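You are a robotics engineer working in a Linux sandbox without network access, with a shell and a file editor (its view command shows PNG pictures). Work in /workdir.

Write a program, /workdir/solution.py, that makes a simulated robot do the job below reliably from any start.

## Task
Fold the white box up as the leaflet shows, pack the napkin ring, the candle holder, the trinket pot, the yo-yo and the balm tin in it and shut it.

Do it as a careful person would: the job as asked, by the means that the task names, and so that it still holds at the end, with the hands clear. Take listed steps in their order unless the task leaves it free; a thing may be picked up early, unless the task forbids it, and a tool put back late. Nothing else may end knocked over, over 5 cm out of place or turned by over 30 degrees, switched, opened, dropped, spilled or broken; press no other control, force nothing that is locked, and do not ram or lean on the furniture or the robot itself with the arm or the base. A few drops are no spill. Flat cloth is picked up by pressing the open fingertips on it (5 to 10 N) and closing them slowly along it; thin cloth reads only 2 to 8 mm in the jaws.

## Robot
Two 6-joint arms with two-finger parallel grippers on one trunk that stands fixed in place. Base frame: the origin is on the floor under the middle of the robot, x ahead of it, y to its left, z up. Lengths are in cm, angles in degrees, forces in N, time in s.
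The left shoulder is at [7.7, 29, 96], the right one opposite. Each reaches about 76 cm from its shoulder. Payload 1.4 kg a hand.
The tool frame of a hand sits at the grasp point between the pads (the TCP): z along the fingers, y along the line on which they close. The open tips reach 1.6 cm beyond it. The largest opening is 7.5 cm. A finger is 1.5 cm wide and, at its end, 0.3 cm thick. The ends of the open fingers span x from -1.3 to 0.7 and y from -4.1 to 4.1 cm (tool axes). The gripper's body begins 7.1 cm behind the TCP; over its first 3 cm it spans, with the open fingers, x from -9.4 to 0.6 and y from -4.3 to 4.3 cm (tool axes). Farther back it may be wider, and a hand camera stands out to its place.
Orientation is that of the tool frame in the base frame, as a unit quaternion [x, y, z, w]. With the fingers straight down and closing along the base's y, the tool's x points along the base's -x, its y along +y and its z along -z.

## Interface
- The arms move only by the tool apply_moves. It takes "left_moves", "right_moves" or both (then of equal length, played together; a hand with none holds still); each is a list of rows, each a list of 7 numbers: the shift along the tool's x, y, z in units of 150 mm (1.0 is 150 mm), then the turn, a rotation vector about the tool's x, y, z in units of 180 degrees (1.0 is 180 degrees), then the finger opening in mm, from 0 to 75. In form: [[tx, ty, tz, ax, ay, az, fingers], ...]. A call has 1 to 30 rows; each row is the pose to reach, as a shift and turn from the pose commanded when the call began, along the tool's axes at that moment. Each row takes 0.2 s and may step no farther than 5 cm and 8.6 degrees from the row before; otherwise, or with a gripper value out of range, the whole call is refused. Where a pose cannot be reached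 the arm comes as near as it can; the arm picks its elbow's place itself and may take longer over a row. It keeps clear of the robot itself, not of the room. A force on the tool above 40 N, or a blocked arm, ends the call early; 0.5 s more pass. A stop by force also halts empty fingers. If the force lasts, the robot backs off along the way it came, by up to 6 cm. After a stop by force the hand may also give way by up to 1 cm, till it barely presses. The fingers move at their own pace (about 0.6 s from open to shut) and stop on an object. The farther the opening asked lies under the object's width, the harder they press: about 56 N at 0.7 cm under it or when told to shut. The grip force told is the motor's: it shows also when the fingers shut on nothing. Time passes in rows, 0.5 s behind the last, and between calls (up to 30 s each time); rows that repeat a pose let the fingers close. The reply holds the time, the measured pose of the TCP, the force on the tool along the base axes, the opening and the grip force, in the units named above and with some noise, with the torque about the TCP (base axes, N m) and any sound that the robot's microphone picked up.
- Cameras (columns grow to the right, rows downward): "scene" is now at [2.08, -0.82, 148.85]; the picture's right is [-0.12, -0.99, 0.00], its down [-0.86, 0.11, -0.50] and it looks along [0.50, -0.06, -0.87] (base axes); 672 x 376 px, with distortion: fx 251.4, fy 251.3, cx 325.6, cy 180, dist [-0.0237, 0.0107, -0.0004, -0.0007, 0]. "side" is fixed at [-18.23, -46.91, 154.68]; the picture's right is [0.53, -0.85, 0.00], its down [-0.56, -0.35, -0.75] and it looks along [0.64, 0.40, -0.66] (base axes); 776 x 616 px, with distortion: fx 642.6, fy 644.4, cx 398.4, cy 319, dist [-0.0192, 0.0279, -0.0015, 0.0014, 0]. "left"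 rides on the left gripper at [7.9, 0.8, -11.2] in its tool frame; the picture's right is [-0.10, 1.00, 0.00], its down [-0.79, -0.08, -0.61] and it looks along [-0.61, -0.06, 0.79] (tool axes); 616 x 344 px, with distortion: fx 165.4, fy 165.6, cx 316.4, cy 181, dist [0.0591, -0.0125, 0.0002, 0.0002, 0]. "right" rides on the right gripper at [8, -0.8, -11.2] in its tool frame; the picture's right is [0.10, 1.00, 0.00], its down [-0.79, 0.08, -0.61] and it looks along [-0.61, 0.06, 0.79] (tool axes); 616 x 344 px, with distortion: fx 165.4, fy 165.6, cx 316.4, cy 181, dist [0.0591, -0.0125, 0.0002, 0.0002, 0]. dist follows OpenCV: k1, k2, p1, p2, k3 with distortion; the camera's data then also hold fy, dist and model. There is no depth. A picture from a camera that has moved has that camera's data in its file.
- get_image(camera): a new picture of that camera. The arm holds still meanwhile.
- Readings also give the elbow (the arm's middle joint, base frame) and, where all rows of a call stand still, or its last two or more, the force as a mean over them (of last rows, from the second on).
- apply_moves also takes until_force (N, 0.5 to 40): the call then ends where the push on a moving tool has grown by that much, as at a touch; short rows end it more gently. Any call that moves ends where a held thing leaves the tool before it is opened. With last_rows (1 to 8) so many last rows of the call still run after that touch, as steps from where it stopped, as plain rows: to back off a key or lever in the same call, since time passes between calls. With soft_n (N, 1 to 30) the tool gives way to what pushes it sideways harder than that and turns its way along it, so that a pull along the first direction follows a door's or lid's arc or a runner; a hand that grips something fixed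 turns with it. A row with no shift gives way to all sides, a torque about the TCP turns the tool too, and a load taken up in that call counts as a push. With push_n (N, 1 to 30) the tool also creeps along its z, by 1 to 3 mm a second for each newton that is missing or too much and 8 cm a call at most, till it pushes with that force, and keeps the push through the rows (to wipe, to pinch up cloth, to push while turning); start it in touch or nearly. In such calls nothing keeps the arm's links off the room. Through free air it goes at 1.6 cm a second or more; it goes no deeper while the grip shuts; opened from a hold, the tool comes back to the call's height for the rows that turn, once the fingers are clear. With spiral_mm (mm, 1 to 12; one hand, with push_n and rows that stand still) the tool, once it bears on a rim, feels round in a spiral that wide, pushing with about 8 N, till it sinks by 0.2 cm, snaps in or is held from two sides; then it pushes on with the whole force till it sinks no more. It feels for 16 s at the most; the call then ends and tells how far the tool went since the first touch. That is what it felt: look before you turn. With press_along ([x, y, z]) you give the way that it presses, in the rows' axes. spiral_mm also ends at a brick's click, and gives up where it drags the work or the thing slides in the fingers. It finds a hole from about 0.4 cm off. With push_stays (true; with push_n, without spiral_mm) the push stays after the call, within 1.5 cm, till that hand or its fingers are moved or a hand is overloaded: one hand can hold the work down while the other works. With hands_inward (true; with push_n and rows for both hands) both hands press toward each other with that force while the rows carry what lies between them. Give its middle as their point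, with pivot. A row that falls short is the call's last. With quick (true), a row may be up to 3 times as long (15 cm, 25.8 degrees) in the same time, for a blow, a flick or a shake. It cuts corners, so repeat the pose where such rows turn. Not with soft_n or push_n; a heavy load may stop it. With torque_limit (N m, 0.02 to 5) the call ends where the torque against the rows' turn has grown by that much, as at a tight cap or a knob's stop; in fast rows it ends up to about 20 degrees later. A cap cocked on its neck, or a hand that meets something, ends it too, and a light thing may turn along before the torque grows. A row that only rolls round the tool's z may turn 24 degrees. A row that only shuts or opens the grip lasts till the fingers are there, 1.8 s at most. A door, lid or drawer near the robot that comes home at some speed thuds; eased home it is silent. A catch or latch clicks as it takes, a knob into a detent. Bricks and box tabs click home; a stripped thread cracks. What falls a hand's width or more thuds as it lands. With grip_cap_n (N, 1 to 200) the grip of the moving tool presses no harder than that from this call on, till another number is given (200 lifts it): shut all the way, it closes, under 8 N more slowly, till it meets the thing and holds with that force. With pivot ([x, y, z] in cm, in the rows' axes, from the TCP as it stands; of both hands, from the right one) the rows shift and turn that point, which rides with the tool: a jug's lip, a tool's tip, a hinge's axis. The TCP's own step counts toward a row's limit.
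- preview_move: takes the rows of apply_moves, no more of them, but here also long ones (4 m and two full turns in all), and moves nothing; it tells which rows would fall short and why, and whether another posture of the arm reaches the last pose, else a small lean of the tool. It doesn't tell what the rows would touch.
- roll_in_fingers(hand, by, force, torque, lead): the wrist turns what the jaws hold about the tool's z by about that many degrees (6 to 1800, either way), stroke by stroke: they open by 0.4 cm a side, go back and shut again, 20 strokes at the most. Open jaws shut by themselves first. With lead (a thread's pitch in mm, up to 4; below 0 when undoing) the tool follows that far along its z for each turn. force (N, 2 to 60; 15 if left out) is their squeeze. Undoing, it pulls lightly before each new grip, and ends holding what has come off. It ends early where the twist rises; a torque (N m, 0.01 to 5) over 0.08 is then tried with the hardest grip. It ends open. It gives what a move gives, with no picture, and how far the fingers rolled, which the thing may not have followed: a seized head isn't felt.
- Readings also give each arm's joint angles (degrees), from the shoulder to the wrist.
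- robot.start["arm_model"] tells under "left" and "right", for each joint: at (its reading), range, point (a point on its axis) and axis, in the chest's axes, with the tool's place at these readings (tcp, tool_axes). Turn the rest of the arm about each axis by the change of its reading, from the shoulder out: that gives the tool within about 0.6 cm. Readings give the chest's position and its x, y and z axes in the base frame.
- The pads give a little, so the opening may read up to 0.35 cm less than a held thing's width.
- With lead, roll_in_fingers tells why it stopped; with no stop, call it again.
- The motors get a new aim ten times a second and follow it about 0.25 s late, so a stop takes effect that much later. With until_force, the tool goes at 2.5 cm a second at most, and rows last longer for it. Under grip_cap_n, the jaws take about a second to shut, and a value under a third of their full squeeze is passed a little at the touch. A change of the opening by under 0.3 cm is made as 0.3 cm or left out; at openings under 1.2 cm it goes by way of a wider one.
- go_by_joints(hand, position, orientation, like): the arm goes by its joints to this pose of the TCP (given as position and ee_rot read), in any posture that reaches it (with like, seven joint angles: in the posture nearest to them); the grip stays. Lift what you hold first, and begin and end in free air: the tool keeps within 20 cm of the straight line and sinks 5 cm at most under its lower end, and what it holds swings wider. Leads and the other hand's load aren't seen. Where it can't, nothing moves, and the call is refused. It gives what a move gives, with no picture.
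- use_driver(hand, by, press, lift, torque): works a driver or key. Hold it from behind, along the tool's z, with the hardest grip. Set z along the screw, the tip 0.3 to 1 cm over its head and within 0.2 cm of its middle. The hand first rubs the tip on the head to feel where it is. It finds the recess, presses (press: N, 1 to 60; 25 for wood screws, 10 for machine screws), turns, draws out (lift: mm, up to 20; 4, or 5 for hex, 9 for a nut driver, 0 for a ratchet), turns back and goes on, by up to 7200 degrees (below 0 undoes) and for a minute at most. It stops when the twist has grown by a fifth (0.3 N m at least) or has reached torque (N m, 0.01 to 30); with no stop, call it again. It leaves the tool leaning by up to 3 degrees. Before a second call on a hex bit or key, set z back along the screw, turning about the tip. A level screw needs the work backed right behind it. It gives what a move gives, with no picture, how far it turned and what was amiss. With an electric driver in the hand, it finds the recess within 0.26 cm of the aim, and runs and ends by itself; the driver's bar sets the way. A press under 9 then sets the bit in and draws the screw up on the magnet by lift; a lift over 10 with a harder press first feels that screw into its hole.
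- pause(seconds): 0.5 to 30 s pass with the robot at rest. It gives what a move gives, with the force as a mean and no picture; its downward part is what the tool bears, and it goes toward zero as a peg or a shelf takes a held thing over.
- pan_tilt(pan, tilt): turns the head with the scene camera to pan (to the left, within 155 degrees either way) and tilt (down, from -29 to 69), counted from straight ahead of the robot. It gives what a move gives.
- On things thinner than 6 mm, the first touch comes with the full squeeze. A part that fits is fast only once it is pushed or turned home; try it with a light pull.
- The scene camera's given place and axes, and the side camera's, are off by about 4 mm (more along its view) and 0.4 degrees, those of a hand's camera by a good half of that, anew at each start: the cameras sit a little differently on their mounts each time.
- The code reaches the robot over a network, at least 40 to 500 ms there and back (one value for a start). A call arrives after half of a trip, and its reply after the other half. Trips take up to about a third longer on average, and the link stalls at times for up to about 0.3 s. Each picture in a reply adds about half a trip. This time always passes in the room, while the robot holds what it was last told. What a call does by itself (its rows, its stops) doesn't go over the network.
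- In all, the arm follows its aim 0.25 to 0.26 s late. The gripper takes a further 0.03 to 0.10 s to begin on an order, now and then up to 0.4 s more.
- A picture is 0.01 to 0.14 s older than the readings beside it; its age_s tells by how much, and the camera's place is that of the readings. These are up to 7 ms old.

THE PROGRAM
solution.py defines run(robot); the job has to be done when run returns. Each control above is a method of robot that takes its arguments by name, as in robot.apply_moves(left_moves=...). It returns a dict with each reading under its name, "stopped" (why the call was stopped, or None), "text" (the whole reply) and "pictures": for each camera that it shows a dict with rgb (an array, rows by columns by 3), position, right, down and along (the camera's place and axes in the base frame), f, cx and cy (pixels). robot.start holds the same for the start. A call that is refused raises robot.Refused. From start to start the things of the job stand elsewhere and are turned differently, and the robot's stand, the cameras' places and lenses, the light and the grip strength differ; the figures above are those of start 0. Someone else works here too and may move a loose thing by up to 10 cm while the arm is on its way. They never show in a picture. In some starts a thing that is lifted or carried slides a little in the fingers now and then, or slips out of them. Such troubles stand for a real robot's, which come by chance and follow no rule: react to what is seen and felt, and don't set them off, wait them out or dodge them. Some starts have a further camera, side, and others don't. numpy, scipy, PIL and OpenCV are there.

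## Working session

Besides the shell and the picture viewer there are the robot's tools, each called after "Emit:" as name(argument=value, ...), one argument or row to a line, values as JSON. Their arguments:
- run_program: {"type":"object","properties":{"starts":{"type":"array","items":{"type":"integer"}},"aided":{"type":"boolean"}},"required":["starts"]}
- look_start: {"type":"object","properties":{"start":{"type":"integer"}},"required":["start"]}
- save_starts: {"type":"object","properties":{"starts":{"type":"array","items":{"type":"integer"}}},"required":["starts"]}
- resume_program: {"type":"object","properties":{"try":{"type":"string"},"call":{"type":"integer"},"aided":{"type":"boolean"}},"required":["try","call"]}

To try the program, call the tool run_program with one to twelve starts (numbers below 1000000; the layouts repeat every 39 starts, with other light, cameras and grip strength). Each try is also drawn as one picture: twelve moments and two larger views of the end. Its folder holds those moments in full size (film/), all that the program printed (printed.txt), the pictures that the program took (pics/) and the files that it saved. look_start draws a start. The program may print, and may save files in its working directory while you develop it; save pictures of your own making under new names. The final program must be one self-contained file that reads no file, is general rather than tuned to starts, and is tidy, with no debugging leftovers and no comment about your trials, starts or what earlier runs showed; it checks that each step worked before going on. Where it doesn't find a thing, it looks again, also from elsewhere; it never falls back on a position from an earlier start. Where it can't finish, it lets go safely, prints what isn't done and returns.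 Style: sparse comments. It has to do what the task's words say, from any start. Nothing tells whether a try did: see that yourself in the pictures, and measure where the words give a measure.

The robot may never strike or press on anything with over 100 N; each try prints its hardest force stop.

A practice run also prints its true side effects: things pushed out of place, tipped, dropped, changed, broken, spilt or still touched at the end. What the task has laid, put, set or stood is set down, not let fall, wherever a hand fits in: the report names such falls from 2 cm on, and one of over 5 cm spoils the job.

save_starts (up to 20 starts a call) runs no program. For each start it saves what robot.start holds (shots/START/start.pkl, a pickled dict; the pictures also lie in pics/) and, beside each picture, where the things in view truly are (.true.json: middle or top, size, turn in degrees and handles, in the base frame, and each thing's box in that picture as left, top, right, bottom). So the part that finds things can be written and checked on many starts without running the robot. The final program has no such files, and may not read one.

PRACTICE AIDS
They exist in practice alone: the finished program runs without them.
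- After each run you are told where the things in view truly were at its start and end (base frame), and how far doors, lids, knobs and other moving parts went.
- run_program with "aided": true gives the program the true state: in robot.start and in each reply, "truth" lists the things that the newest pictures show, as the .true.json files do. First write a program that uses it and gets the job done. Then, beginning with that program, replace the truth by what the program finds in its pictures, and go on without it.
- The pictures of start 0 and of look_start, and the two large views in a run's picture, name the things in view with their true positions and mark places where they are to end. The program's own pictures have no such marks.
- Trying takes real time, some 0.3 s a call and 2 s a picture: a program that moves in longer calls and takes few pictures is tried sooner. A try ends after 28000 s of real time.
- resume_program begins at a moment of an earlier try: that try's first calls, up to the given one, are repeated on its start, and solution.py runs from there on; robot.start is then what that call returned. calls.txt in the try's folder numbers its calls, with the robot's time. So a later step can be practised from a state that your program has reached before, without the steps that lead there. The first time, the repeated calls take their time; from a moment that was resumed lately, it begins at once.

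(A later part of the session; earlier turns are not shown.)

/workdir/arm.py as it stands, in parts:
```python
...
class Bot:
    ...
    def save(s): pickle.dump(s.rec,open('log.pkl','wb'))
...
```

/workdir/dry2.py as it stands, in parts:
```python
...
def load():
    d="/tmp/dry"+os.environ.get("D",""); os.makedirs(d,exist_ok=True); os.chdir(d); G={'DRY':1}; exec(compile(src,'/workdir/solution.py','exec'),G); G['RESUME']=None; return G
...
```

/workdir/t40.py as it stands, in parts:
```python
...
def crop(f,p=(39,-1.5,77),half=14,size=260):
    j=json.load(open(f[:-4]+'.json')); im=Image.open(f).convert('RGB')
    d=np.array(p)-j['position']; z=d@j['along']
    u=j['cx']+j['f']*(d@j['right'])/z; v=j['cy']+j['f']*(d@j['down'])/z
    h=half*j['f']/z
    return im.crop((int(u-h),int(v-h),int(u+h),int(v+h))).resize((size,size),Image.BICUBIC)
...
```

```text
truly, at the end (base frame, cm): white box middle [39.1, -1.3, 74.1], turned 0.0 degrees; napkin ring middle [34.9, -5.1, 75.3], turned -17.0 degrees; white box inside top [39.1, -1.2, 74.3], turned 0.0 degrees; candle holder middle [42.8, -4.4, 75.3], turned -120.0 degrees; trinket pot middle [38.6, -0.1, 75.4], turned 159.0 degrees; yo-yo middle [35.7, 3.6, 75.4], turned 158.0 degrees; balm tin middle [42.8, 3.6, 75.2], turned -178.0 degrees; white box wall top middle [39.1, -9.0, 79.2], turned to 90.9 degrees (shut 90.0, open 0.0); white box left front ear middle [34.3, -8.9, 76.7], turned to 89.6 degrees (shut 90.0, open 0.0); white box front wall middle [39.1, -9.3, 76.7], turned to 89.5 degrees (shut 90.0, open 0.0)
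truly, parts that move: white box left front ear turns from 90 (shut) to 0 (open) degrees: -0 at the start, -71.4 to 164.1 on the way, 89.6 at the end; white box front wall turns from 90 (shut) to 0 (open) degrees: -0 at the start, -0.6 to 90.5 on the way, 89.5 at the end; white box left side turns from 90 (shut) to 0 (open) degrees: -0 at the start, -0 to 159.1 on the way, 89.4 at the end; white box wall top turns from 90 (shut) to 0 (open) degrees: -0 at the start, -2 to 92.1 on the way, 90.9 at the end; white box inner wall turns from 90 (shut) to 0 (open) degrees: -0 at the start, -0 to 127 on the way, 88.9 at the end; white box right front ear turns from 90 (shut) to 0 (open) degrees: -0 at the start, -72.4 to 165.4 on the way, 89.6 at the end; white box left back ear turns from 90 (shut) to 0 (open) degrees: 0 at the start, -71.4 to 163.1 on the way, 89.4 at the end; white box right side turns from 90 (shut) to 0 (open) degrees: -0 at the start, -0 to 159.3 on the way, 89.4 at the end
The box is folded, packed and shut.

start 313: the program ran to its end; ended at 1287 s after 734 calls; force stops 1, the hardest at 40 N; side effects: none; picture: runs/089_start313/film.png
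truly, at the start (base frame, cm): white box middle [35.0, 13.1, 74.1], turned 16.0 degrees; napkin ring middle [24.3, -11.2, 75.0], turned -112.0 degrees; white box inside top [35.0, 13.3, 74.3], turned 16.0 degrees; candle holder middle [30.1, -27.7, 75.0], turned -33.0 degrees; trinket pot middle [44.1, -30.1, 75.1], turned 48.0 degrees; yo-yo middle [48.0, -16.0, 75.1], turned -29.0 degrees; balm tin middle [33.4, -14.1, 74.9], turned 20.0 degrees; white box front wall middle [37.9, 3.0, 74.1], turned to -0.0 degrees (shut 90.0, open 0.0); white box left side middle [25.2, 10.3, 74.1], turned to -0.0 degrees (shut 90.0, open 0.0); white box left front ear middle [28.1, 0.2, 74.1], turned to -0.0 degrees (shut 90.0, open 0.0); white box wall top middle [38.7, 0.2, 74.1], turned to -0.0 degrees (shut 90.0, open 0.0); white box inner wall middle [39.5, -2.5, 74.1], turned to -0.0 degrees (shut 90.0, open 0.0); white box right side middle [44.9, 15.9, 74.1], turned to -0.0 degrees (shut 90.0, open 0.0); white box back wall middle [32.1, 23.2, 74.1], turned to -0.0 degrees (shut 90.0, open 0.0); white box right front ear middle [47.7, 5.8, 74.1], turned to -0.0 degrees (shut 90.0, open 0.0); white box left back ear middle [22.4, 20.3, 74.1], turned to 0.0 degrees (shut 90.0, open 0.0)
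truly, at the end (base frame, cm): white box middle [39.1, -1.7, 74.1], turned -1.0 degrees; napkin ring middle [34.9, -5.0, 75.3], turned -103.0 degrees; white box inside top [39.1, -1.5, 74.3], turned -1.0 degrees; candle holder middle [43.2, -5.2, 75.3], turned -2.0 degrees; trinket pot middle [38.8, -0.9, 75.4], turned 137.0 degrees; yo-yo middle [36.0, 3.1, 75.4], turned 37.0 degrees; balm tin middle [43.0, 3.0, 75.2], turned 46.0 degrees; new sleeve middle [34.0, 80.0, 77.0], turned -90.0 degrees; white box wall top middle [39.0, -9.3, 79.2], turned to 91.2 degrees (shut 90.0, open 0.0); white box left front ear middle [34.2, -9.2, 76.7], turned to 89.6 degrees (shut 90.0, open 0.0); white box front wall middle [39.0, -9.6, 76.7], turned to 89.5 degrees (shut 90.0, open 0.0); white box inner wall middle [39.0, -8.9, 76.7], turned to 89.0 degrees (shut 90.0, open 0.0)
truly, parts that move: white box front wall turns from 90 (shut) to 0 (open) degrees: -0 at the start, -0.3 to 90.5 on the way, 89.5 at the end; white box left side turns from 90 (shut) to 0 (open) degrees: -0 at the start, -0 to 155.8 on the way, 89.3 at the end; white box left front ear turns from 90 (shut) to 0 (open) degrees: -0 at the start, -59 to 165.6 on the way, 89.6 at the end; white box wall top turns from 90 (shut) to 0 (open) degrees: -0 at the start, -0.6 to 91.4 on the way, 91.2 at the end; white box inner wall turns from 90 (shut) to 0 (open) degrees: -0 at the start, -0 to 127.1 on the way, 89 at the end; white box right side turns from 90 (shut) to 0 (open) degrees: -0 at the start, -0 to 159.9 on the way, 89.2 at the end; white box back wall turns from 90 (shut) to 0 (open) degrees: -0 at the start, -0.2 to 90.5 on the way, 87.9 at the end; white box right front ear turns from 90 (shut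) to 0 (open) degrees: -0 at the start, -73.9 to 166.3 on the way, 89.6 at the end
The box is folded, packed and shut.

start 315: the program ran to its end; ended at 1019 s after 648 calls; force stops 0; side effects: none; picture: runs/089_start315/film.png
truly, at the start (base frame, cm): white box middle [33.3, 14.7, 74.1], turned 20.0 degrees; napkin ring middle [28.3, -28.2, 75.0], turned 80.0 degrees; white box inside top [33.3, 14.9, 74.3], turned 20.0 degrees; candle holder middle [27.3, -11.1, 75.0], turned 178.0 degrees; trinket pot middle [34.4, -14.3, 75.1], turned 87.0 degrees; yo-yo middle [58.0, -23.0, 75.1], turned -145.0 degrees; balm tin middle [44.0, -14.6, 74.9], turned -65.0 degrees; white box left front ear middle [27.2, 1.4, 74.1], turned to -0.0 degrees (shut 90.0, open 0.0); white box left side middle [23.7, 11.3, 74.1], turned to 0.0 degrees (shut 90.0, open 0.0); white box front wall middle [36.8, 4.8, 74.1], turned to -0.0 degrees (shut 90.0, open 0.0); white box wall top middle [37.8, 2.1, 74.1], turned to -0.0 degrees (shut 90.0, open 0.0); white box inner wall middle [38.8, -0.6, 74.1], turned to -0.0 degrees (shut 90.0, open 0.0); white box left back ear middle [20.2, 21.1, 74.1], turned to 0.0 degrees (shut 90.0, open 0.0); white box right front ear middle [46.5, 8.2, 74.1], turned to -0.0 degrees (shut 90.0, open 0.0); white box back wall middle [29.8, 24.6, 74.1], turned to -0.0 degrees (shut 90.0, open 0.0); white box right side middle [43.0, 18.1, 74.1], turned to -0.0 degrees (shut 90.0, open 0.0)
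truly, at the end (base frame, cm): white box middle [38.6, -1.6, 74.1], turned -1.0 degrees; napkin ring middle [34.7, -4.4, 75.3], turned 98.0 degrees; white box inside top [38.6, -1.4, 74.3], turned -1.0 degrees; candle holder middle [42.2, -5.0, 75.3], turned -173.0 degrees; trinket pot middle [39.0, -0.3, 75.4], turned 147.0 degrees; yo-yo middle [35.4, 3.1, 75.4], turned -71.0 degrees; balm tin middle [42.5, 3.2, 75.2], turned -5.0 degrees; new sleeve middle [34.0, 80.0, 77.0], turned -90.0 degrees; white box wall top middle [38.4, -9.2, 79.2], turned to 90.7 degrees (shut 90.0, open 0.0); white box left front ear middle [33.7, -9.1, 76.7], turned to 89.6 degrees (shut 90.0, open 0.0); white box front wall middle [38.4, -9.5, 76.7], turned to 89.4 degrees (shut 90.0, open 0.0); white box inner wall middle [38.4, -8.8, 76.7], turned to 88.5 degrees (shut 90.0, open 0.0); white box lid flap middle [38.5, -8.4, 77.2], turned to 87.5 degrees (shut 90.0, open 0.0)
truly, parts that move: white box left front ear turns from 90 (shut) to 0 (open) degrees: -0 at the start, -61.2 to 165.5 on the way, 89.6 at the end; white box left side turns from 90 (shut) to 0 (open) degrees: 0 at the start, 0 to 155.8 on the way, 89.4 at the end; white box front wall turns from 90 (shut) to 0 (open) degrees: -0 at the start, -0.4 to 90.5 on the way, 89.4 at the end; white box wall top turns from 90 (shut) to 0 (open) degrees: -0 at the start, -1.6 to 92 on the way, 90.7 at the end; white box inner wall turns from 90 (shut) to 0 (open) degrees: -0 at the start, -0 to 126.3 on the way, 88.5 at the end; white box left back ear turns from 90 (shut) to 0 (open) degrees: 0 at the start, -61.1 to 166.2 on the way, 89.6 at the end; white box right front ear turns from 90 (shut) to 0 (open) degrees: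 -0 at the start, -50.7 to 167.7 on the way, 89.6 at the end; white box back wall turns from 90 (shut) to 0 (open) degrees: -0 at the start, -0.2 to 90.5 on the way, 89.5 at the end
The box is folded, packed and shut.

start 317: the program ran to its end; ended at 1260 s after 706 calls; force stops 0; side effects: none; picture: runs/089_start317/film.png
truly, at the start (base frame, cm): white box middle [45.5, 24.2, 74.1], turned -16.0 degrees; napkin ring middle [59.8, 0.5, 75.0], turned 16.0 degrees; white box inside top [45.5, 24.4, 74.3], turned -16.0 degrees; candle holder middle [48.1, -11.8, 75.0], turned -8.0 degrees; trinket pot middle [36.4, -3.1, 75.1], turned -11.0 degrees; yo-yo middle [47.8, 0.9, 75.1], turned -77.0 degrees; balm tin middle [58.9, -11.1, 74.9], turned -9.0 degrees; white box left front ear middle [32.8, 17.0, 74.1], turned to -0.0 degrees (shut 90.0, open 0.0); white box inner wall middle [41.0, 8.7, 74.1], turned to -0.0 degrees (shut 90.0, open 0.0); white box wall top middle [41.8, 11.4, 74.1], turned to -0.0 degrees (shut 90.0, open 0.0); white box front wall middle [42.6, 14.2, 74.1], turned to -0.0 degrees (shut 90.0, open 0.0); white box left side middle [35.6, 27.1, 74.1], turned to -0.0 degrees (shut 90.0, open 0.0); white box right front ear middle [52.4, 11.3, 74.1], turned to -0.0 degrees (shut 90.0, open 0.0); white box left back ear middle [38.5, 37.1, 74.1], turned to 0.0 degrees (shut 90.0, open 0.0); white box right side middle [55.3, 21.4, 74.1], turned to -0.0 degrees (shut 90.0, open 0.0); white box back wall middle [48.4, 34.3, 74.1], turned to -0.0 degrees (shut 90.0, open 0.0)
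truly, at the end (base frame, cm): white box middle [39.2, -2.0, 74.1], turned -2.0 degrees; napkin ring middle [35.1, -5.3, 75.3], turned 67.0 degrees; white box inside top [39.2, -1.8, 74.3], turned -2.0 degrees; candle holder middle [42.9, -5.4, 75.3], turned 64.0 degrees; trinket pot middle [38.4, -1.2, 75.4], turned 35.0 degrees; yo-yo middle [35.4, 2.8, 75.4], turned -45.0 degrees; balm tin middle [43.1, 2.9, 75.2], turned 55.0 degrees; white box wall top middle [39.0, -9.6, 79.2], turned to 91.3 degrees (shut 90.0, open 0.0); white box left front ear middle [34.2, -9.4, 76.7], turned to 89.6 degrees (shut 90.0, open 0.0); white box front wall middle [38.9, -9.9, 76.7], turned to 89.5 degrees (shut 90.0, open 0.0); white box inner wall middle [39.0, -9.2, 76.7], turned to 88.3 degrees (shut 90.0, open 0.0); white box lid flap middle [39.0, -8.8, 77.1], turned to 86.6 degrees (shut 90.0, open 0.0)
truly, parts that move: white box left front ear turns from 90 (shut) to 0 (open) degrees: -0 at the start, -66.4 to 164.9 on the way, 89.6 at the end; white box inner wall turns from 90 (shut) to 0 (open) degrees: -0 at the start, -0 to 126.3 on the way, 88.3 at the end; white box wall top turns from 90 (shut) to 0 (open) degrees: -0 at the start, -1.2 to 92.2 on the way, 91.3 at the end; white box front wall turns from 90 (shut) to 0 (open) degrees: -0 at the start, -0.3 to 90.5 on the way, 89.5 at the end; white box left side turns from 90 (shut) to 0 (open) degrees: -0 at the start, -0 to 158 on the way, 89.4 at the end; white box right front ear turns from 90 (shut) to 0 (open) degrees: -0 at the start, -73 to 166.2 on the way, 89.6 at the end; white box left back ear turns from 90 (shut) to 0 (open) degrees: 0 at the start, -66.4 to 166.3 on the way, 89.4 at the end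; white box right side turns from 90 (shut) to 0 (open) degrees: -0 at the start, -0 to 159.5 on the way, 89.4 at the end
The box is folded, packed and shut.

start 318: the program ran to its end; ended at 1068 s after 618 calls; force stops 0; side effects: none; picture: runs/089_start318/film.png
truly, at the start (base frame, cm): white box middle [47.4, 9.2, 74.1], turned 6.0 degrees; napkin ring middle [52.7, -15.7, 75.0], turned -65.0 degrees; white box inside top [47.4, 9.4, 74.3], turned 6.0 degrees; candle holder middle [41.9, -25.7, 75.0], turned 164.0 degrees; trinket pot middle [35.4, -35.4, 75.1], turned 78.0 degrees; yo-yo middle [62.5, -33.1, 75.1], turned 154.0 degrees; balm tin middle [66.1, -22.9, 74.9], turned -88.0 degrees; white box left side middle [37.2, 8.2, 74.1], turned to -0.0 degrees (shut 90.0, open 0.0); white box left front ear middle [38.3, -2.3, 74.1], turned to -0.0 degrees (shut 90.0, open 0.0); white box left back ear middle [36.2, 18.5, 74.1], turned to 0.0 degrees (shut 90.0, open 0.0); white box front wall middle [48.5, -1.2, 74.1], turned to -0.0 degrees (shut 90.0, open 0.0); white box wall top middle [48.8, -4.1, 74.1], turned to -0.0 degrees (shut 90.0, open 0.0); white box inner wall middle [49.1, -6.9, 74.1], turned to -0.0 degrees (shut 90.0, open 0.0); white box back wall middle [46.3, 19.6, 74.1], turned to -0.0 degrees (shut 90.0, open 0.0); white box left lid wing middle [36.1, 28.9, 74.1], turned to 0.0 degrees (shut 90.0, open 0.0); white box right side middle [57.6, 10.3, 74.1], turned to -0.0 degrees (shut 90.0, open 0.0)
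truly, at the end (base frame, cm): white box middle [39.6, -1.4, 74.1], turned -2.0 degrees; napkin ring middle [35.6, -4.0, 75.3], turned 5.0 degrees; white box inside top [39.6, -1.3, 74.3], turned -2.0 degrees; candle holder middle [43.2, -4.2, 75.3], turned -121.0 degrees; trinket pot middle [39.4, 0.0, 75.4], turned 176.0 degrees; yo-yo middle [36.2, 3.6, 75.4], turned -117.0 degrees; balm tin middle [43.2, 3.4, 75.2], turned -7.0 degrees; new sleeve middle [44.0, 75.0, 77.0], turned -90.0 degrees; white box wall top middle [39.3, -9.0, 79.2], turned to 91.8 degrees (shut 90.0, open 0.0); white box left front ear middle [34.6, -8.9, 76.7], turned to 89.6 degrees (shut 90.0, open 0.0); white box front wall middle [39.3, -9.4, 76.7], turned to 89.5 degrees (shut 90.0, open 0.0)
truly, parts that move: white box left side turns from 90 (shut) to 0 (open) degrees: -0 at the start, -0 to 158.5 on the way, 89.4 at the end; white box left front ear turns from 90 (shut) to 0 (open) degrees: -0 at the start, -69.9 to 162.8 on the way, 89.6 at the end; white box left back ear turns from 90 (shut) to 0 (open) degrees: 0 at the start, -69.9 to 162.8 on the way, 89.5 at the end; white box front wall turns from 90 (shut) to 0 (open) degrees: -0 at the start, -0.2 to 90.5 on the way, 89.5 at the end; white box wall top turns from 90 (shut) to 0 (open) degrees: -0 at the start, -0.6 to 91.9 on the way, 91.8 at the end; white box inner wall turns from 90 (shut) to 0 (open) degrees: -0 at the start, -0 to 128.4 on the way, 88.7 at the end; white box back wall turns from 90 (shut) to 0 (open) degrees: -0 at the start, -0.2 to 90.5 on the way, 87.6 at the end; white box left lid wing turns from 90 (shut) to 0 (open) degrees: 0 at the start, 0 to 172 on the way, 92.5 at the end
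The box is folded, packed and shut.

start 319: the program ran to its end; ended at 1343 s after 677 calls; force stops 0; side effects: none; picture: runs/089_start319/film.png
truly, at the start (base frame, cm): white box middle [41.5, 28.0, 74.1], turned 7.0 degrees; napkin ring middle [66.0, -5.6, 75.0], turned -172.0 degrees; white box inside top [41.4, 28.2, 74.3], turned 7.0 degrees; candle holder middle [55.2, -9.5, 75.0], turned -174.0 degrees; trinket pot middle [41.6, 1.4, 75.1], turned -16.0 degrees; yo-yo middle [35.3, -10.6, 75.1], turned 103.0 degrees; balm tin middle [43.6, -6.9, 74.9], turned -142.0 degrees; white box left front ear middle [32.6, 16.4, 74.1], turned to -0.0 degrees (shut 90.0, open 0.0); white box left side middle [31.3, 26.8, 74.1], turned to -0.0 degrees (shut 90.0, open 0.0); white box front wall middle [42.7, 17.6, 74.1], turned to -0.0 degrees (shut 90.0, open 0.0); white box wall top middle [43.1, 14.8, 74.1], turned to -0.0 degrees (shut 90.0, open 0.0); white box inner wall middle [43.4, 11.9, 74.1], turned to -0.0 degrees (shut 90.0, open 0.0); white box left back ear middle [30.1, 37.1, 74.1], turned to 0.0 degrees (shut 90.0, open 0.0); white box right front ear middle [52.9, 18.9, 74.1], turned to -0.0 degrees (shut 90.0, open 0.0); white box back wall middle [40.2, 38.4, 74.1], turned to -0.0 degrees (shut 90.0, open 0.0); white box right side middle [51.6, 29.3, 74.1], turned to -0.0 degrees (shut 90.0, open 0.0)
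truly, at the end (base frame, cm): white box middle [39.1, -1.7, 74.1], turned -2.0 degrees; napkin ring middle [35.4, -4.4, 75.3], turned -114.0 degrees; white box inside top [39.1, -1.5, 74.3], turned -2.0 degrees; candle holder middle [43.0, -4.9, 75.3], turned -113.0 degrees; trinket pot middle [38.9, 0.1, 75.4], turned 19.0 degrees; yo-yo middle [35.5, 3.4, 75.4], turned 155.0 degrees; balm tin middle [42.7, 3.1, 75.2], turned -86.0 degrees; white box wall top middle [38.9, -9.3, 79.2], turned to 91.3 degrees (shut 90.0, open 0.0); white box left front ear middle [34.2, -9.1, 76.7], turned to 89.6 degrees (shut 90.0, open 0.0); white box front wall middle [38.9, -9.6, 76.7], turned to 89.5 degrees (shut 90.0, open 0.0)
truly, parts that move: white box left front ear turns from 90 (shut) to 0 (open) degrees: -0 at the start, -73.7 to 165.3 on the way, 89.6 at the end; white box left side turns from 90 (shut) to 0 (open) degrees: -0 at the start, -0 to 159.8 on the way, 89.4 at the end; white box front wall turns from 90 (shut) to 0 (open) degrees: -0 at the start, -0.3 to 90.5 on the way, 89.5 at the end; white box wall top turns from 90 (shut) to 0 (open) degrees: -0 at the start, -1.6 to 91.8 on the way, 91.3 at the end; white box inner wall turns from 90 (shut) to 0 (open) degrees: -0 at the start, -0 to 126.6 on the way, 88.8 at the end; white box left back ear turns from 90 (shut) to 0 (open) degrees: 0 at the start, -73.7 to 166.6 on the way, 89.5 at the end; white box right front ear turns from 90 (shut) to 0 (open) degrees: -0 at the start, -71.3 to 164.9 on the way, 89.6 at the end; white box back wall turns from 90 (shut) to 0 (open) degrees: -0 at the start, -0.2 to 90.5 on the way, 87.5 at the end
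The box is folded, packed and shut.

start 320: the program ran to its end; ended at 1034 s after 656 calls; force stops 1, the hardest at 40 N; side effects: none; picture: runs/089_start320/film.png
truly, at the start (base frame, cm): white box middle [50.2, 13.8, 74.1], turned 1.0 degrees; napkin ring middle [50.6, -25.4, 75.0], turned 22.0 degrees; white box inside top [50.2, 14.0, 74.3], turned 1.0 degrees; candle holder middle [55.2, -18.0, 75.0], turned -1.0 degrees; trinket pot middle [39.5, -21.0, 75.1], turned 137.0 degrees; yo-yo middle [33.2, -9.4, 75.1], turned 78.0 degrees; balm tin middle [48.1, -14.7, 74.9], turned 97.0 degrees; white box left side middle [40.0, 13.6, 74.1], turned to -0.0 degrees (shut 90.0, open 0.0); white box left front ear middle [40.2, 3.1, 74.1], turned to -0.0 degrees (shut 90.0, open 0.0); white box left back ear middle [39.8, 24.0, 74.1], turned to 0.0 degrees (shut 90.0, open 0.0); white box front wall middle [50.4, 3.3, 74.1], turned to -0.0 degrees (shut 90.0, open 0.0); white box wall top middle [50.5, 0.4, 74.1], turned to -0.0 degrees (shut 90.0, open 0.0); white box back wall middle [50.0, 24.3, 74.1], turned to -0.0 degrees (shut 90.0, open 0.0); white box inner wall middle [50.5, -2.4, 74.1], turned to -0.0 degrees (shut 90.0, open 0.0); white box left lid wing middle [40.7, 34.4, 74.1], turned to 0.0 degrees (shut 90.0, open 0.0); white box right side middle [60.5, 14.0, 74.1], turned to -0.0 degrees (shut 90.0, open 0.0)
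truly, at the end (base frame, cm): white box middle [38.6, -1.7, 74.1], turned 0.0 degrees; napkin ring middle [34.6, -4.6, 75.3], turned 97.0 degrees; white box inside top [38.6, -1.5, 74.3], turned 0.0 degrees; candle holder middle [42.6, -5.0, 75.3], turned 71.0 degrees; trinket pot middle [38.0, -0.8, 75.4], turned -149.0 degrees; yo-yo middle [34.9, 3.2, 75.4], turned 122.0 degrees; balm tin middle [42.6, 3.3, 75.2], turned 163.0 degrees; white box wall top middle [38.7, -9.3, 79.2], turned to 91.1 degrees (shut 90.0, open 0.0); white box left front ear middle [33.9, -9.3, 76.7], turned to 89.6 degrees (shut 90.0, open 0.0); white box front wall middle [38.7, -9.6, 76.7], turned to 89.5 degrees (shut 90.0, open 0.0); white box inner wall middle [38.7, -8.9, 76.7], turned to 89.0 degrees (shut 90.0, open 0.0); white box lid flap middle [38.7, -8.5, 77.2], turned to 86.5 degrees (shut 90.0, open 0.0)
truly, parts that move: white box left side turns from 90 (shut) to 0 (open) degrees: -0 at the start, -0 to 157.5 on the way, 89.3 at the end; white box left front ear turns from 90 (shut) to 0 (open) degrees: -0 at the start, -66.8 to 163.8 on the way, 89.6 at the end; white box left back ear turns from 90 (shut) to 0 (open) degrees: 0 at the start, -66.8 to 163.4 on the way, 89.4 at the end; white box front wall turns from 90 (shut) to 0 (open) degrees: -0 at the start, -0.3 to 90.5 on the way, 89.5 at the end; white box wall top turns from 90 (shut) to 0 (open) degrees: -0 at the start, -0.5 to 92.1 on the way, 91.1 at the end; white box back wall turns from 90 (shut) to 0 (open) degrees: -0 at the start, -0.2 to 90.5 on the way, 87.5 at the end; white box inner wall turns from 90 (shut) to 0 (open) degrees: -0 at the start, -0 to 128.7 on the way, 89 at the end; white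 box left lid wing turns from 90 (shut) to 0 (open) degrees: 0 at the start, 0 to 172 on the way, 91.2 at the end
The box is folded, packed and shut.

start 321: the program ran to its end; ended at 1205 s after 681 calls; force stops 0; side effects: none; picture: runs/089_start321/film.png
truly, at the start (base frame, cm): white box middle [40.1, 24.6, 74.1], turned -8.0 degrees; napkin ring middle [24.3, -12.3, 75.0], turned -149.0 degrees; white box inside top [40.1, 24.8, 74.3], turned -8.0 degrees; candle holder middle [41.1, 0.3, 75.0], turned -108.0 degrees; trinket pot middle [35.6, -12.3, 75.1], turned -150.0 degrees; yo-yo middle [27.7, 3.0, 75.1], turned 120.0 degrees; balm tin middle [45.0, -10.8, 74.9], turned 46.0 degrees; white box left side middle [30.0, 26.0, 74.1], turned to -0.0 degrees (shut 90.0, open 0.0); white box back wall middle [41.6, 35.0, 74.1], turned to -0.0 degrees (shut 90.0, open 0.0); white box front wall middle [38.6, 14.2, 74.1], turned to -0.0 degrees (shut 90.0, open 0.0); white box right side middle [50.2, 23.2, 74.1], turned to -0.0 degrees (shut 90.0, open 0.0); white box left back ear middle [31.4, 36.4, 74.1], turned to 0.0 degrees (shut 90.0, open 0.0); white box left front ear middle [28.5, 15.6, 74.1], turned to -0.0 degrees (shut 90.0, open 0.0); white box wall top middle [38.2, 11.4, 74.1], turned to -0.0 degrees (shut 90.0, open 0.0); white box right back ear middle [51.6, 33.5, 74.1], turned to 0.0 degrees (shut 90.0, open 0.0); white box right front ear middle [48.7, 12.8, 74.1], turned to -0.0 degrees (shut 90.0, open 0.0)
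truly, at the end (base frame, cm): white box middle [38.7, -1.8, 74.1], turned 3.0 degrees; napkin ring middle [35.0, -5.6, 75.3], turned -144.0 degrees; white box inside top [38.7, -1.7, 74.3], turned 3.0 degrees; candle holder middle [43.2, -4.8, 75.3], turned -60.0 degrees; trinket pot middle [38.1, -1.3, 75.4], turned -89.0 degrees; yo-yo middle [35.0, 2.9, 75.4], turned 146.0 degrees; balm tin middle [42.4, 3.0, 75.2], turned 106.0 degrees; white box wall top middle [39.1, -9.4, 79.2], turned to 90.6 degrees (shut 90.0, open 0.0); white box left front ear middle [34.3, -9.6, 76.7], turned to 89.6 degrees (shut 90.0, open 0.0); white box front wall middle [39.1, -9.8, 76.7], turned to 89.5 degrees (shut 90.0, open 0.0)
truly, parts that move: white box left side turns from 90 (shut) to 0 (open) degrees: -0 at the start, -0 to 157.8 on the way, 89.3 at the end; white box back wall turns from 90 (shut) to 0 (open) degrees: -0 at the start, -0.3 to 90.5 on the way, 87.5 at the end; white box front wall turns from 90 (shut) to 0 (open) degrees: -0 at the start, -0.4 to 90.5 on the way, 89.5 at the end; white box right side turns from 90 (shut) to 0 (open) degrees: -0 at the start, -0 to 159.6 on the way, 89.2 at the end; white box left back ear turns from 90 (shut) to 0 (open) degrees: 0 at the start, -67.7 to 163.2 on the way, 89.5 at the end; white box left front ear turns from 90 (shut) to 0 (open) degrees: -0 at the start, -67.7 to 163.3 on the way, 89.6 at the end; white box wall top turns from 90 (shut) to 0 (open) degrees: -0 at the start, -0.8 to 91.1 on the way, 90.6 at the end; white box right back ear turns from 90 (shut) to 0 (open) degrees: 0 at the start, -73 to 164.9 on the way, 89.5 at the end
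The box is folded, packed and shut.

start 322: the program ran to its end; ended at 1231 s after 682 calls; force stops 0; side effects: none; picture: runs/089_start322/film.png
truly, at the start (base frame, cm): white box middle [46.2, 25.7, 74.1], turned 13.0 degrees; napkin ring middle [45.8, -4.9, 75.0], turned 6.0 degrees; white box inside top [46.2, 25.9, 74.3], turned 13.0 degrees; candle holder middle [33.1, -6.5, 75.0], turned -108.0 degrees; trinket pot middle [45.7, -13.3, 75.1], turned 33.0 degrees; yo-yo middle [59.7, 0.7, 75.1], turned -124.0 degrees; balm tin middle [54.9, -11.8, 74.9], turned 48.0 degrees; white box left front ear middle [38.7, 13.2, 74.1], turned to -0.0 degrees (shut 90.0, open 0.0); white box left side middle [36.3, 23.4, 74.1], turned to -0.0 degrees (shut 90.0, open 0.0); white box front wall middle [48.6, 15.5, 74.1], turned to -0.0 degrees (shut 90.0, open 0.0); white box wall top middle [49.3, 12.7, 74.1], turned to -0.0 degrees (shut 90.0, open 0.0); white box inner wall middle [50.0, 10.0, 74.1], turned to -0.0 degrees (shut 90.0, open 0.0); white box left back ear middle [33.9, 33.6, 74.1], turned to 0.0 degrees (shut 90.0, open 0.0); white box back wall middle [43.8, 35.9, 74.1], turned to -0.0 degrees (shut 90.0, open 0.0); white box right front ear middle [58.6, 17.9, 74.1], turned to -0.0 degrees (shut 90.0, open 0.0); white box right side middle [56.2, 28.1, 74.1], turned to -0.0 degrees (shut 90.0, open 0.0)
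truly, at the end (base frame, cm): white box middle [38.4, -1.5, 74.1], turned 2.0 degrees; napkin ring middle [34.8, -4.4, 75.3], turned 67.0 degrees; white box inside top [38.4, -1.3, 74.3], turned 2.0 degrees; candle holder middle [42.6, -4.5, 75.3], turned -63.0 degrees; trinket pot middle [38.7, -0.2, 75.4], turned 103.0 degrees; yo-yo middle [35.0, 3.2, 75.4], turned -71.0 degrees; balm tin middle [42.2, 3.6, 75.2], turned 117.0 degrees; white box wall top middle [38.7, -9.1, 79.2], turned to 91.7 degrees (shut 90.0, open 0.0); white box left front ear middle [33.9, -9.2, 76.7], turned to 89.6 degrees (shut 90.0, open 0.0); white box front wall middle [38.7, -9.4, 76.7], turned to 89.5 degrees (shut 90.0, open 0.0); white box inner wall middle [38.7, -8.7, 76.7], turned to 88.5 degrees (shut 90.0, open 0.0); white box lid flap middle [38.6, -8.3, 77.1], turned to 85.8 degrees (shut 90.0, open 0.0)
truly, parts that move: white box left front ear turns from 90 (shut) to 0 (open) degrees: -0 at the start, -54.8 to 164.4 on the way, 89.6 at the end; white box left side turns from 90 (shut) to 0 (open) degrees: -0 at the start, -0 to 154.2 on the way, 89.4 at the end; white box front wall turns from 90 (shut) to 0 (open) degrees: -0 at the start, -0.2 to 90.5 on the way, 89.5 at the end; white box wall top turns from 90 (shut) to 0 (open) degrees: -0 at the start, -0.9 to 91.9 on the way, 91.7 at the end; white box inner wall turns from 90 (shut) to 0 (open) degrees: -0 at the start, -0 to 126.5 on the way, 88.5 at the end; white box left back ear turns from 90 (shut) to 0 (open) degrees: 0 at the start, -54.8 to 162.3 on the way, 89.5 at the end; white box back wall turns from 90 (shut) to 0 (open) degrees: -0 at the start, -0.3 to 90.5 on the way, 87.6 at the end; white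 box right front ear turns from 90 (shut) to 0 (open) degrees: -0 at the start, -69.2 to 167.3 on the way, 89.6 at the end
The box is folded, packed and shut.
```

```bash
cd /workdir; cmp solution.py final_089.py && echo same; python3 t40.py 089 -4; cat t40.py
```

```text
same
import sys,glob,json,numpy as np,cv2,os
from PIL import Image, ImageDraw
run=sys.argv[1]
ds=sorted(glob.glob(f'runs/{run}_start*'))
def crop(f,p=(39,-1.5,77),half=14,size=260):
    j=json.load(open(f[:-4]+'.json')); im=Image.open(f).convert('RGB')
    d=np.array(p)-j['position']; z=d@j['along']
    u=j['cx']+j['f']*(d@j['right'])/z; v=j['cy']+j['f']*(d@j['down'])/z
    h=half*j['f']/z
    return im.crop((int(u-h),int(v-h),int(u+h),int(v+h))).resize((size,size),Image.BICUBIC)
S=260
out=Image.new('RGB',(S*6,S*((len(ds)+2)//3)))
for i,d in enumerate(ds):
    sc=sorted(glob.glob(d+'/pics/*_scene.png'),key=lambda f:int(os.path.basename(f).split('_')[0]))
    a=crop(sc[-1]); ImageDraw.Draw(a).text((4,4),d[-9:]+' '+os.path.basename(sc[-1]),fill='yellow')
    e=Image.open(sorted(glob.glob(d+'/film/11_*'))[0]).convert('RGB')
    k=int(sys.argv[2]) if len(sys.argv)>2 else -8
    b=crop(sc[k]); ImageDraw.Draw(b).text((4,4),os.path.basename(sc[k]),fill='yellow')
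    out.paste(b,(S*2*(i%3),S*(i//3))); out.paste(a,(S*(2*(i%3)+1),S*(i//3)))
out.save('m40.png')
```

View /workdir/m40.png

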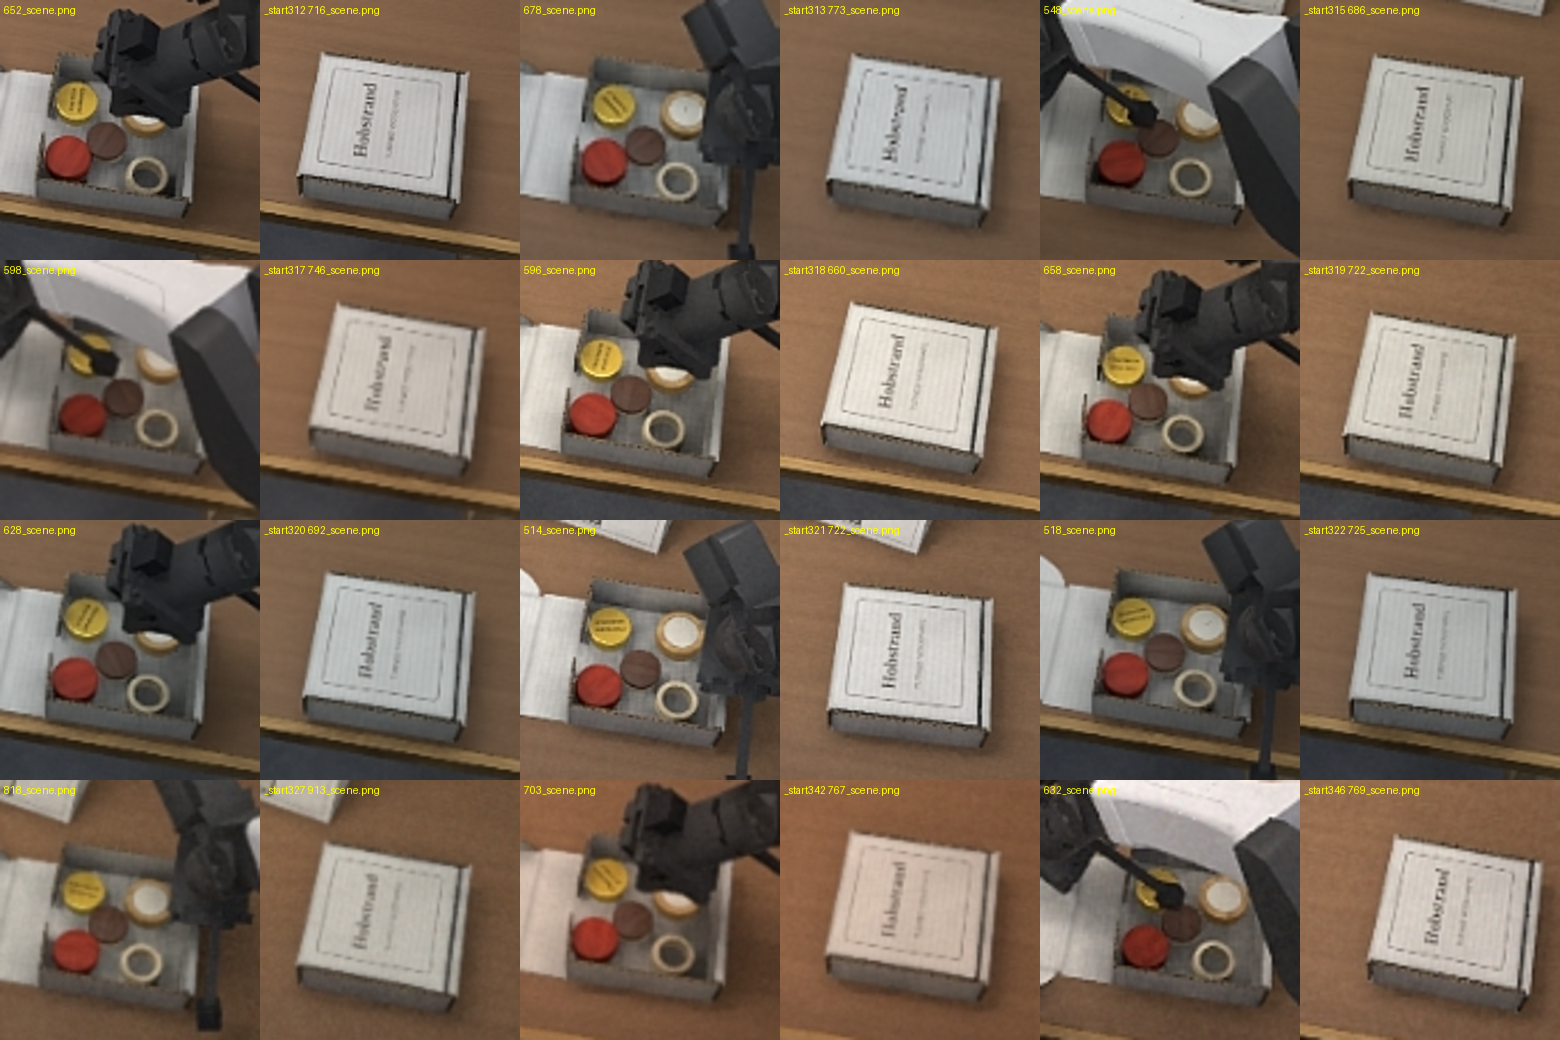

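```bash
cd /workdir; ls v | grep -i -E "leaf|lf" | head; ls *.png; cat t34.py | head -30; python3 t34.py 089 2>&1 | cut -c1-200 | head -30
```

```text
m.png
m40.png
m41.png
# final places of things in the box: after packing and at the end
import pickle,numpy as np,sys,glob,re
from vs import *
N=['balm tin','yo-yo','candle holder','napkin ring','trinket pot']; RAD=[2.4,2.5,2.7,2.3,2.2]
for d in sorted(sum((glob.glob(f'/workdir/runs/{a}_*') for a in sys.argv[1:]),[])):
    try: tape=pickle.load(open(d+'/tape.pkl','rb'))
    except Exception: continue
    L=open(d+'/log.txt').read()
    m=re.findall(r'#(\d+) inside',L); m2=re.search(r'== over #(\d+)',L)
    if not m or not m2: continue
    P={};out=[]
    for i,(n,kw,r) in enumerate(tape):
        T={t['name']:t for t in r.get('truth') or []}
        if 'white box' in T:
            w=T['white box']
            for k in N:
                if k in T: P[k]=((np.array(T[k]['centre'])-w['centre'])@rot(Z,w['yaw']))
        if i in(int(m[-1]),int(m2.group(1))): out.append(' '.join(f"({P[k][0]:4.1f},{P[k][1]:4.1f})" for k in N)+f" ymin {min(P[k][1]-r for k,r in zip(N,RAD)):.1f} xmax {max(abs(P[k][0])+r for k,r in zip(N,RAD)):.1f}")
    print(d[-13:],out[0],'->',out[-1][-21:],'BLOCK' if 'under the lid' in L else '')
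```

```bash
cd /workdir; for d in runs/089_start*; do echo -n "$d: "; ls $d | tr '\n' ' '; grep -c go_by_joints $d/calls.txt; done; head -5 runs/089_start313/calls.txt; grep -v -E "apply_moves$|get_image$" runs/089_start313/calls.txt | head; cat t41.py | head -30
```

```text
runs/089_start312: calls.txt film film.png pics printed.txt solution.py 5
runs/089_start313: calls.txt film film.png pics printed.txt solution.py 10
runs/089_start315: calls.txt film film.png pics printed.txt solution.py 5
runs/089_start317: calls.txt film film.png pics printed.txt solution.py 5
runs/089_start318: calls.txt film film.png pics printed.txt solution.py 5
runs/089_start319: calls.txt film film.png pics printed.txt solution.py 5
runs/089_start320: calls.txt film film.png pics printed.txt solution.py 5
runs/089_start321: calls.txt film film.png pics printed.txt solution.py 5
runs/089_start322: calls.txt film film.png pics printed.txt solution.py 5
runs/089_start327: calls.txt film film.png pics printed.txt solution.py 16
runs/089_start342: calls.txt film film.png pics printed.txt solution.py 6
runs/089_start346: calls.txt film film.png pics printed.txt solution.py 8
1 2.7 s apply_moves
2 4.6 s apply_moves
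3 6.0 s pan_tilt
4 6.2 s get_image
5 11.9 s apply_moves
3 6.0 s pan_tilt
73 121.3 s go_by_joints
100 158.4 s go_by_joints
114 176.3 s go_by_joints
218 368.3 s go_by_joints
233 388.5 s go_by_joints
235 393.4 s go_by_joints
402 674.2 s go_by_joints
404 679.1 s go_by_joints
555 965.1 s go_by_joints
import sys,glob,os
from PIL import Image, ImageDraw
run=sys.argv[1]; ks=sys.argv[2].split(',')
ds=sorted(glob.glob(f'runs/{run}_start*'))
if len(sys.argv)>3: ds=[d for d in ds if d.split('start')[1] in sys.argv[3:]]
W,H=380,260
n=len(ks); per=4//n if n<=4 else 1
out=Image.new('RGB',(W*n*per,H*((len(ds)+per-1)//per)))
for i,d in enumerate(ds):
    for j,k in enumerate(ks):
        f=glob.glob(f'{d}/film/{int(k):02d}_*')[0]
        im=Image.open(f).convert('RGB').crop((170,110,455,305)).resize((W,H),Image.BICUBIC)
        ImageDraw.Draw(im).text((4,4),d[-9:]+' '+os.path.basename(f),fill='yellow')
        out.paste(im,(W*(n*(i%per)+j),H*(i//per)))
out.save('m41.png')
```

```bash
cd /workdir; ls -t v | head -30 | tr '\n' ' '; python3 - <<'E'
from PIL import Image
im=Image.open('start0/pics/000_side.png'); print(im.size)
im.save('v/side0.png')
E
```

```text
a.png b.png s1.png s0.png c.png # notes (dev only)
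(776, 616)
```

View /workdir/start0/pics/000_scene.png

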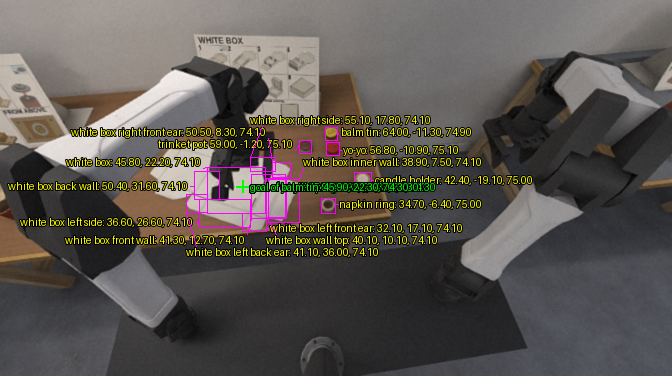

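```bash
cd /workdir; python3 - <<'E'
import glob,json,numpy as np
from PIL import Image
best=[]
for f in glob.glob('runs/00[0-6]_start0/pics/*.json'):
    if 'true' in f: continue
    j=json.load(open(f))
    if 'position' not in j: continue
    d=np.array([72,14,85])-j['position']; z=d@j['along']
    if z>5:
        u,v=d@j['right']/z,d@j['down']/z
        if abs(u)<.7 and abs(v)<.6: best.append((j['f']/z,f,round(u,2),round(v,2)))
for b in sorted(best)[::-1][:8]: print(b)
f=sorted(best)[-1][1][:-5]+'.png'
im=Image.open(f).convert('RGB'); im.resize((im.width*2,im.height*2),Image.LANCZOS).save('v/leaf.png')
E
```

```text
Traceback (most recent call last):
  File "<stdin>", line 13, in <module>
IndexError: list index out of range
```

View /workdir/v/leaf.png

```text
The path /workdir/v/leaf.png does not exist. Please provide a valid path.
```

```bash
cd /workdir; ls runs | head -5; python3 - <<'E'
import glob,json,numpy as np
from PIL import Image
best=[]
fs=glob.glob('runs/*_start0/pics/*.json')+glob.glob('runs/089_start312/pics/*.json')
print(len(fs))
for f in fs:
    if 'true' in f: continue
    j=json.load(open(f))
    if 'position' not in j: continue
    d=np.array([72,14,85])-j['position']; z=d@j['along']
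    if z>5:
        u,v=d@j['right']/z,d@j['down']/z
        if abs(u)<1.1 and abs(v)<.7: best.append((round(j['f']/z,1),f,round(u,2),round(v,2),j['cx']+j['f']*u,j['cy']+j['f']*v))
for b in sorted(best)[::-1][:6]: print(b)
s,f,_,_,u,v=sorted(best)[-1]
im=Image.open(f[:-5]+'.png').convert('RGB'); h=22*s
im.crop((int(u-h),int(v-h),int(u+h),int(v+h))).resize((900,900),Image.LANCZOS).save('v/leaf.png')
E
```

```text
003_start18
004_start18
005_start18
006_start1
006_start18
608
(np.float64(9.9), 'runs/065_start0/pics/251_left.json', np.float64(1.08), np.float64(0.08), np.float64(495.45161363785326), np.float64(193.4971021890607))
(np.float64(9.8), 'runs/070_start0/pics/281_left.json', np.float64(1.1), np.float64(0.08), np.float64(497.854604848403), np.float64(193.46944038402555))
(np.float64(8.7), 'runs/065_start0/pics/616_left.json', np.float64(1.05), np.float64(0.15), np.float64(490.0652651500225), np.float64(206.59807037934547))
(np.float64(8.5), 'runs/070_start0/pics/603_left.json', np.float64(1.05), np.float64(0.15), np.float64(490.6132768265321), np.float64(205.21326418873798))
(np.float64(7.9), 'runs/089_start312/pics/607_left.json', np.float64(0.99), np.float64(0.15), np.float64(480.7853585812247), np.float64(205.84461400786265))
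(np.float64(7.0), 'runs/054_start0/pics/351_left.json', np.float64(0.93), np.float64(0.1), np.float64(470.6154137722033), np.float64(198.33645614278538))
```

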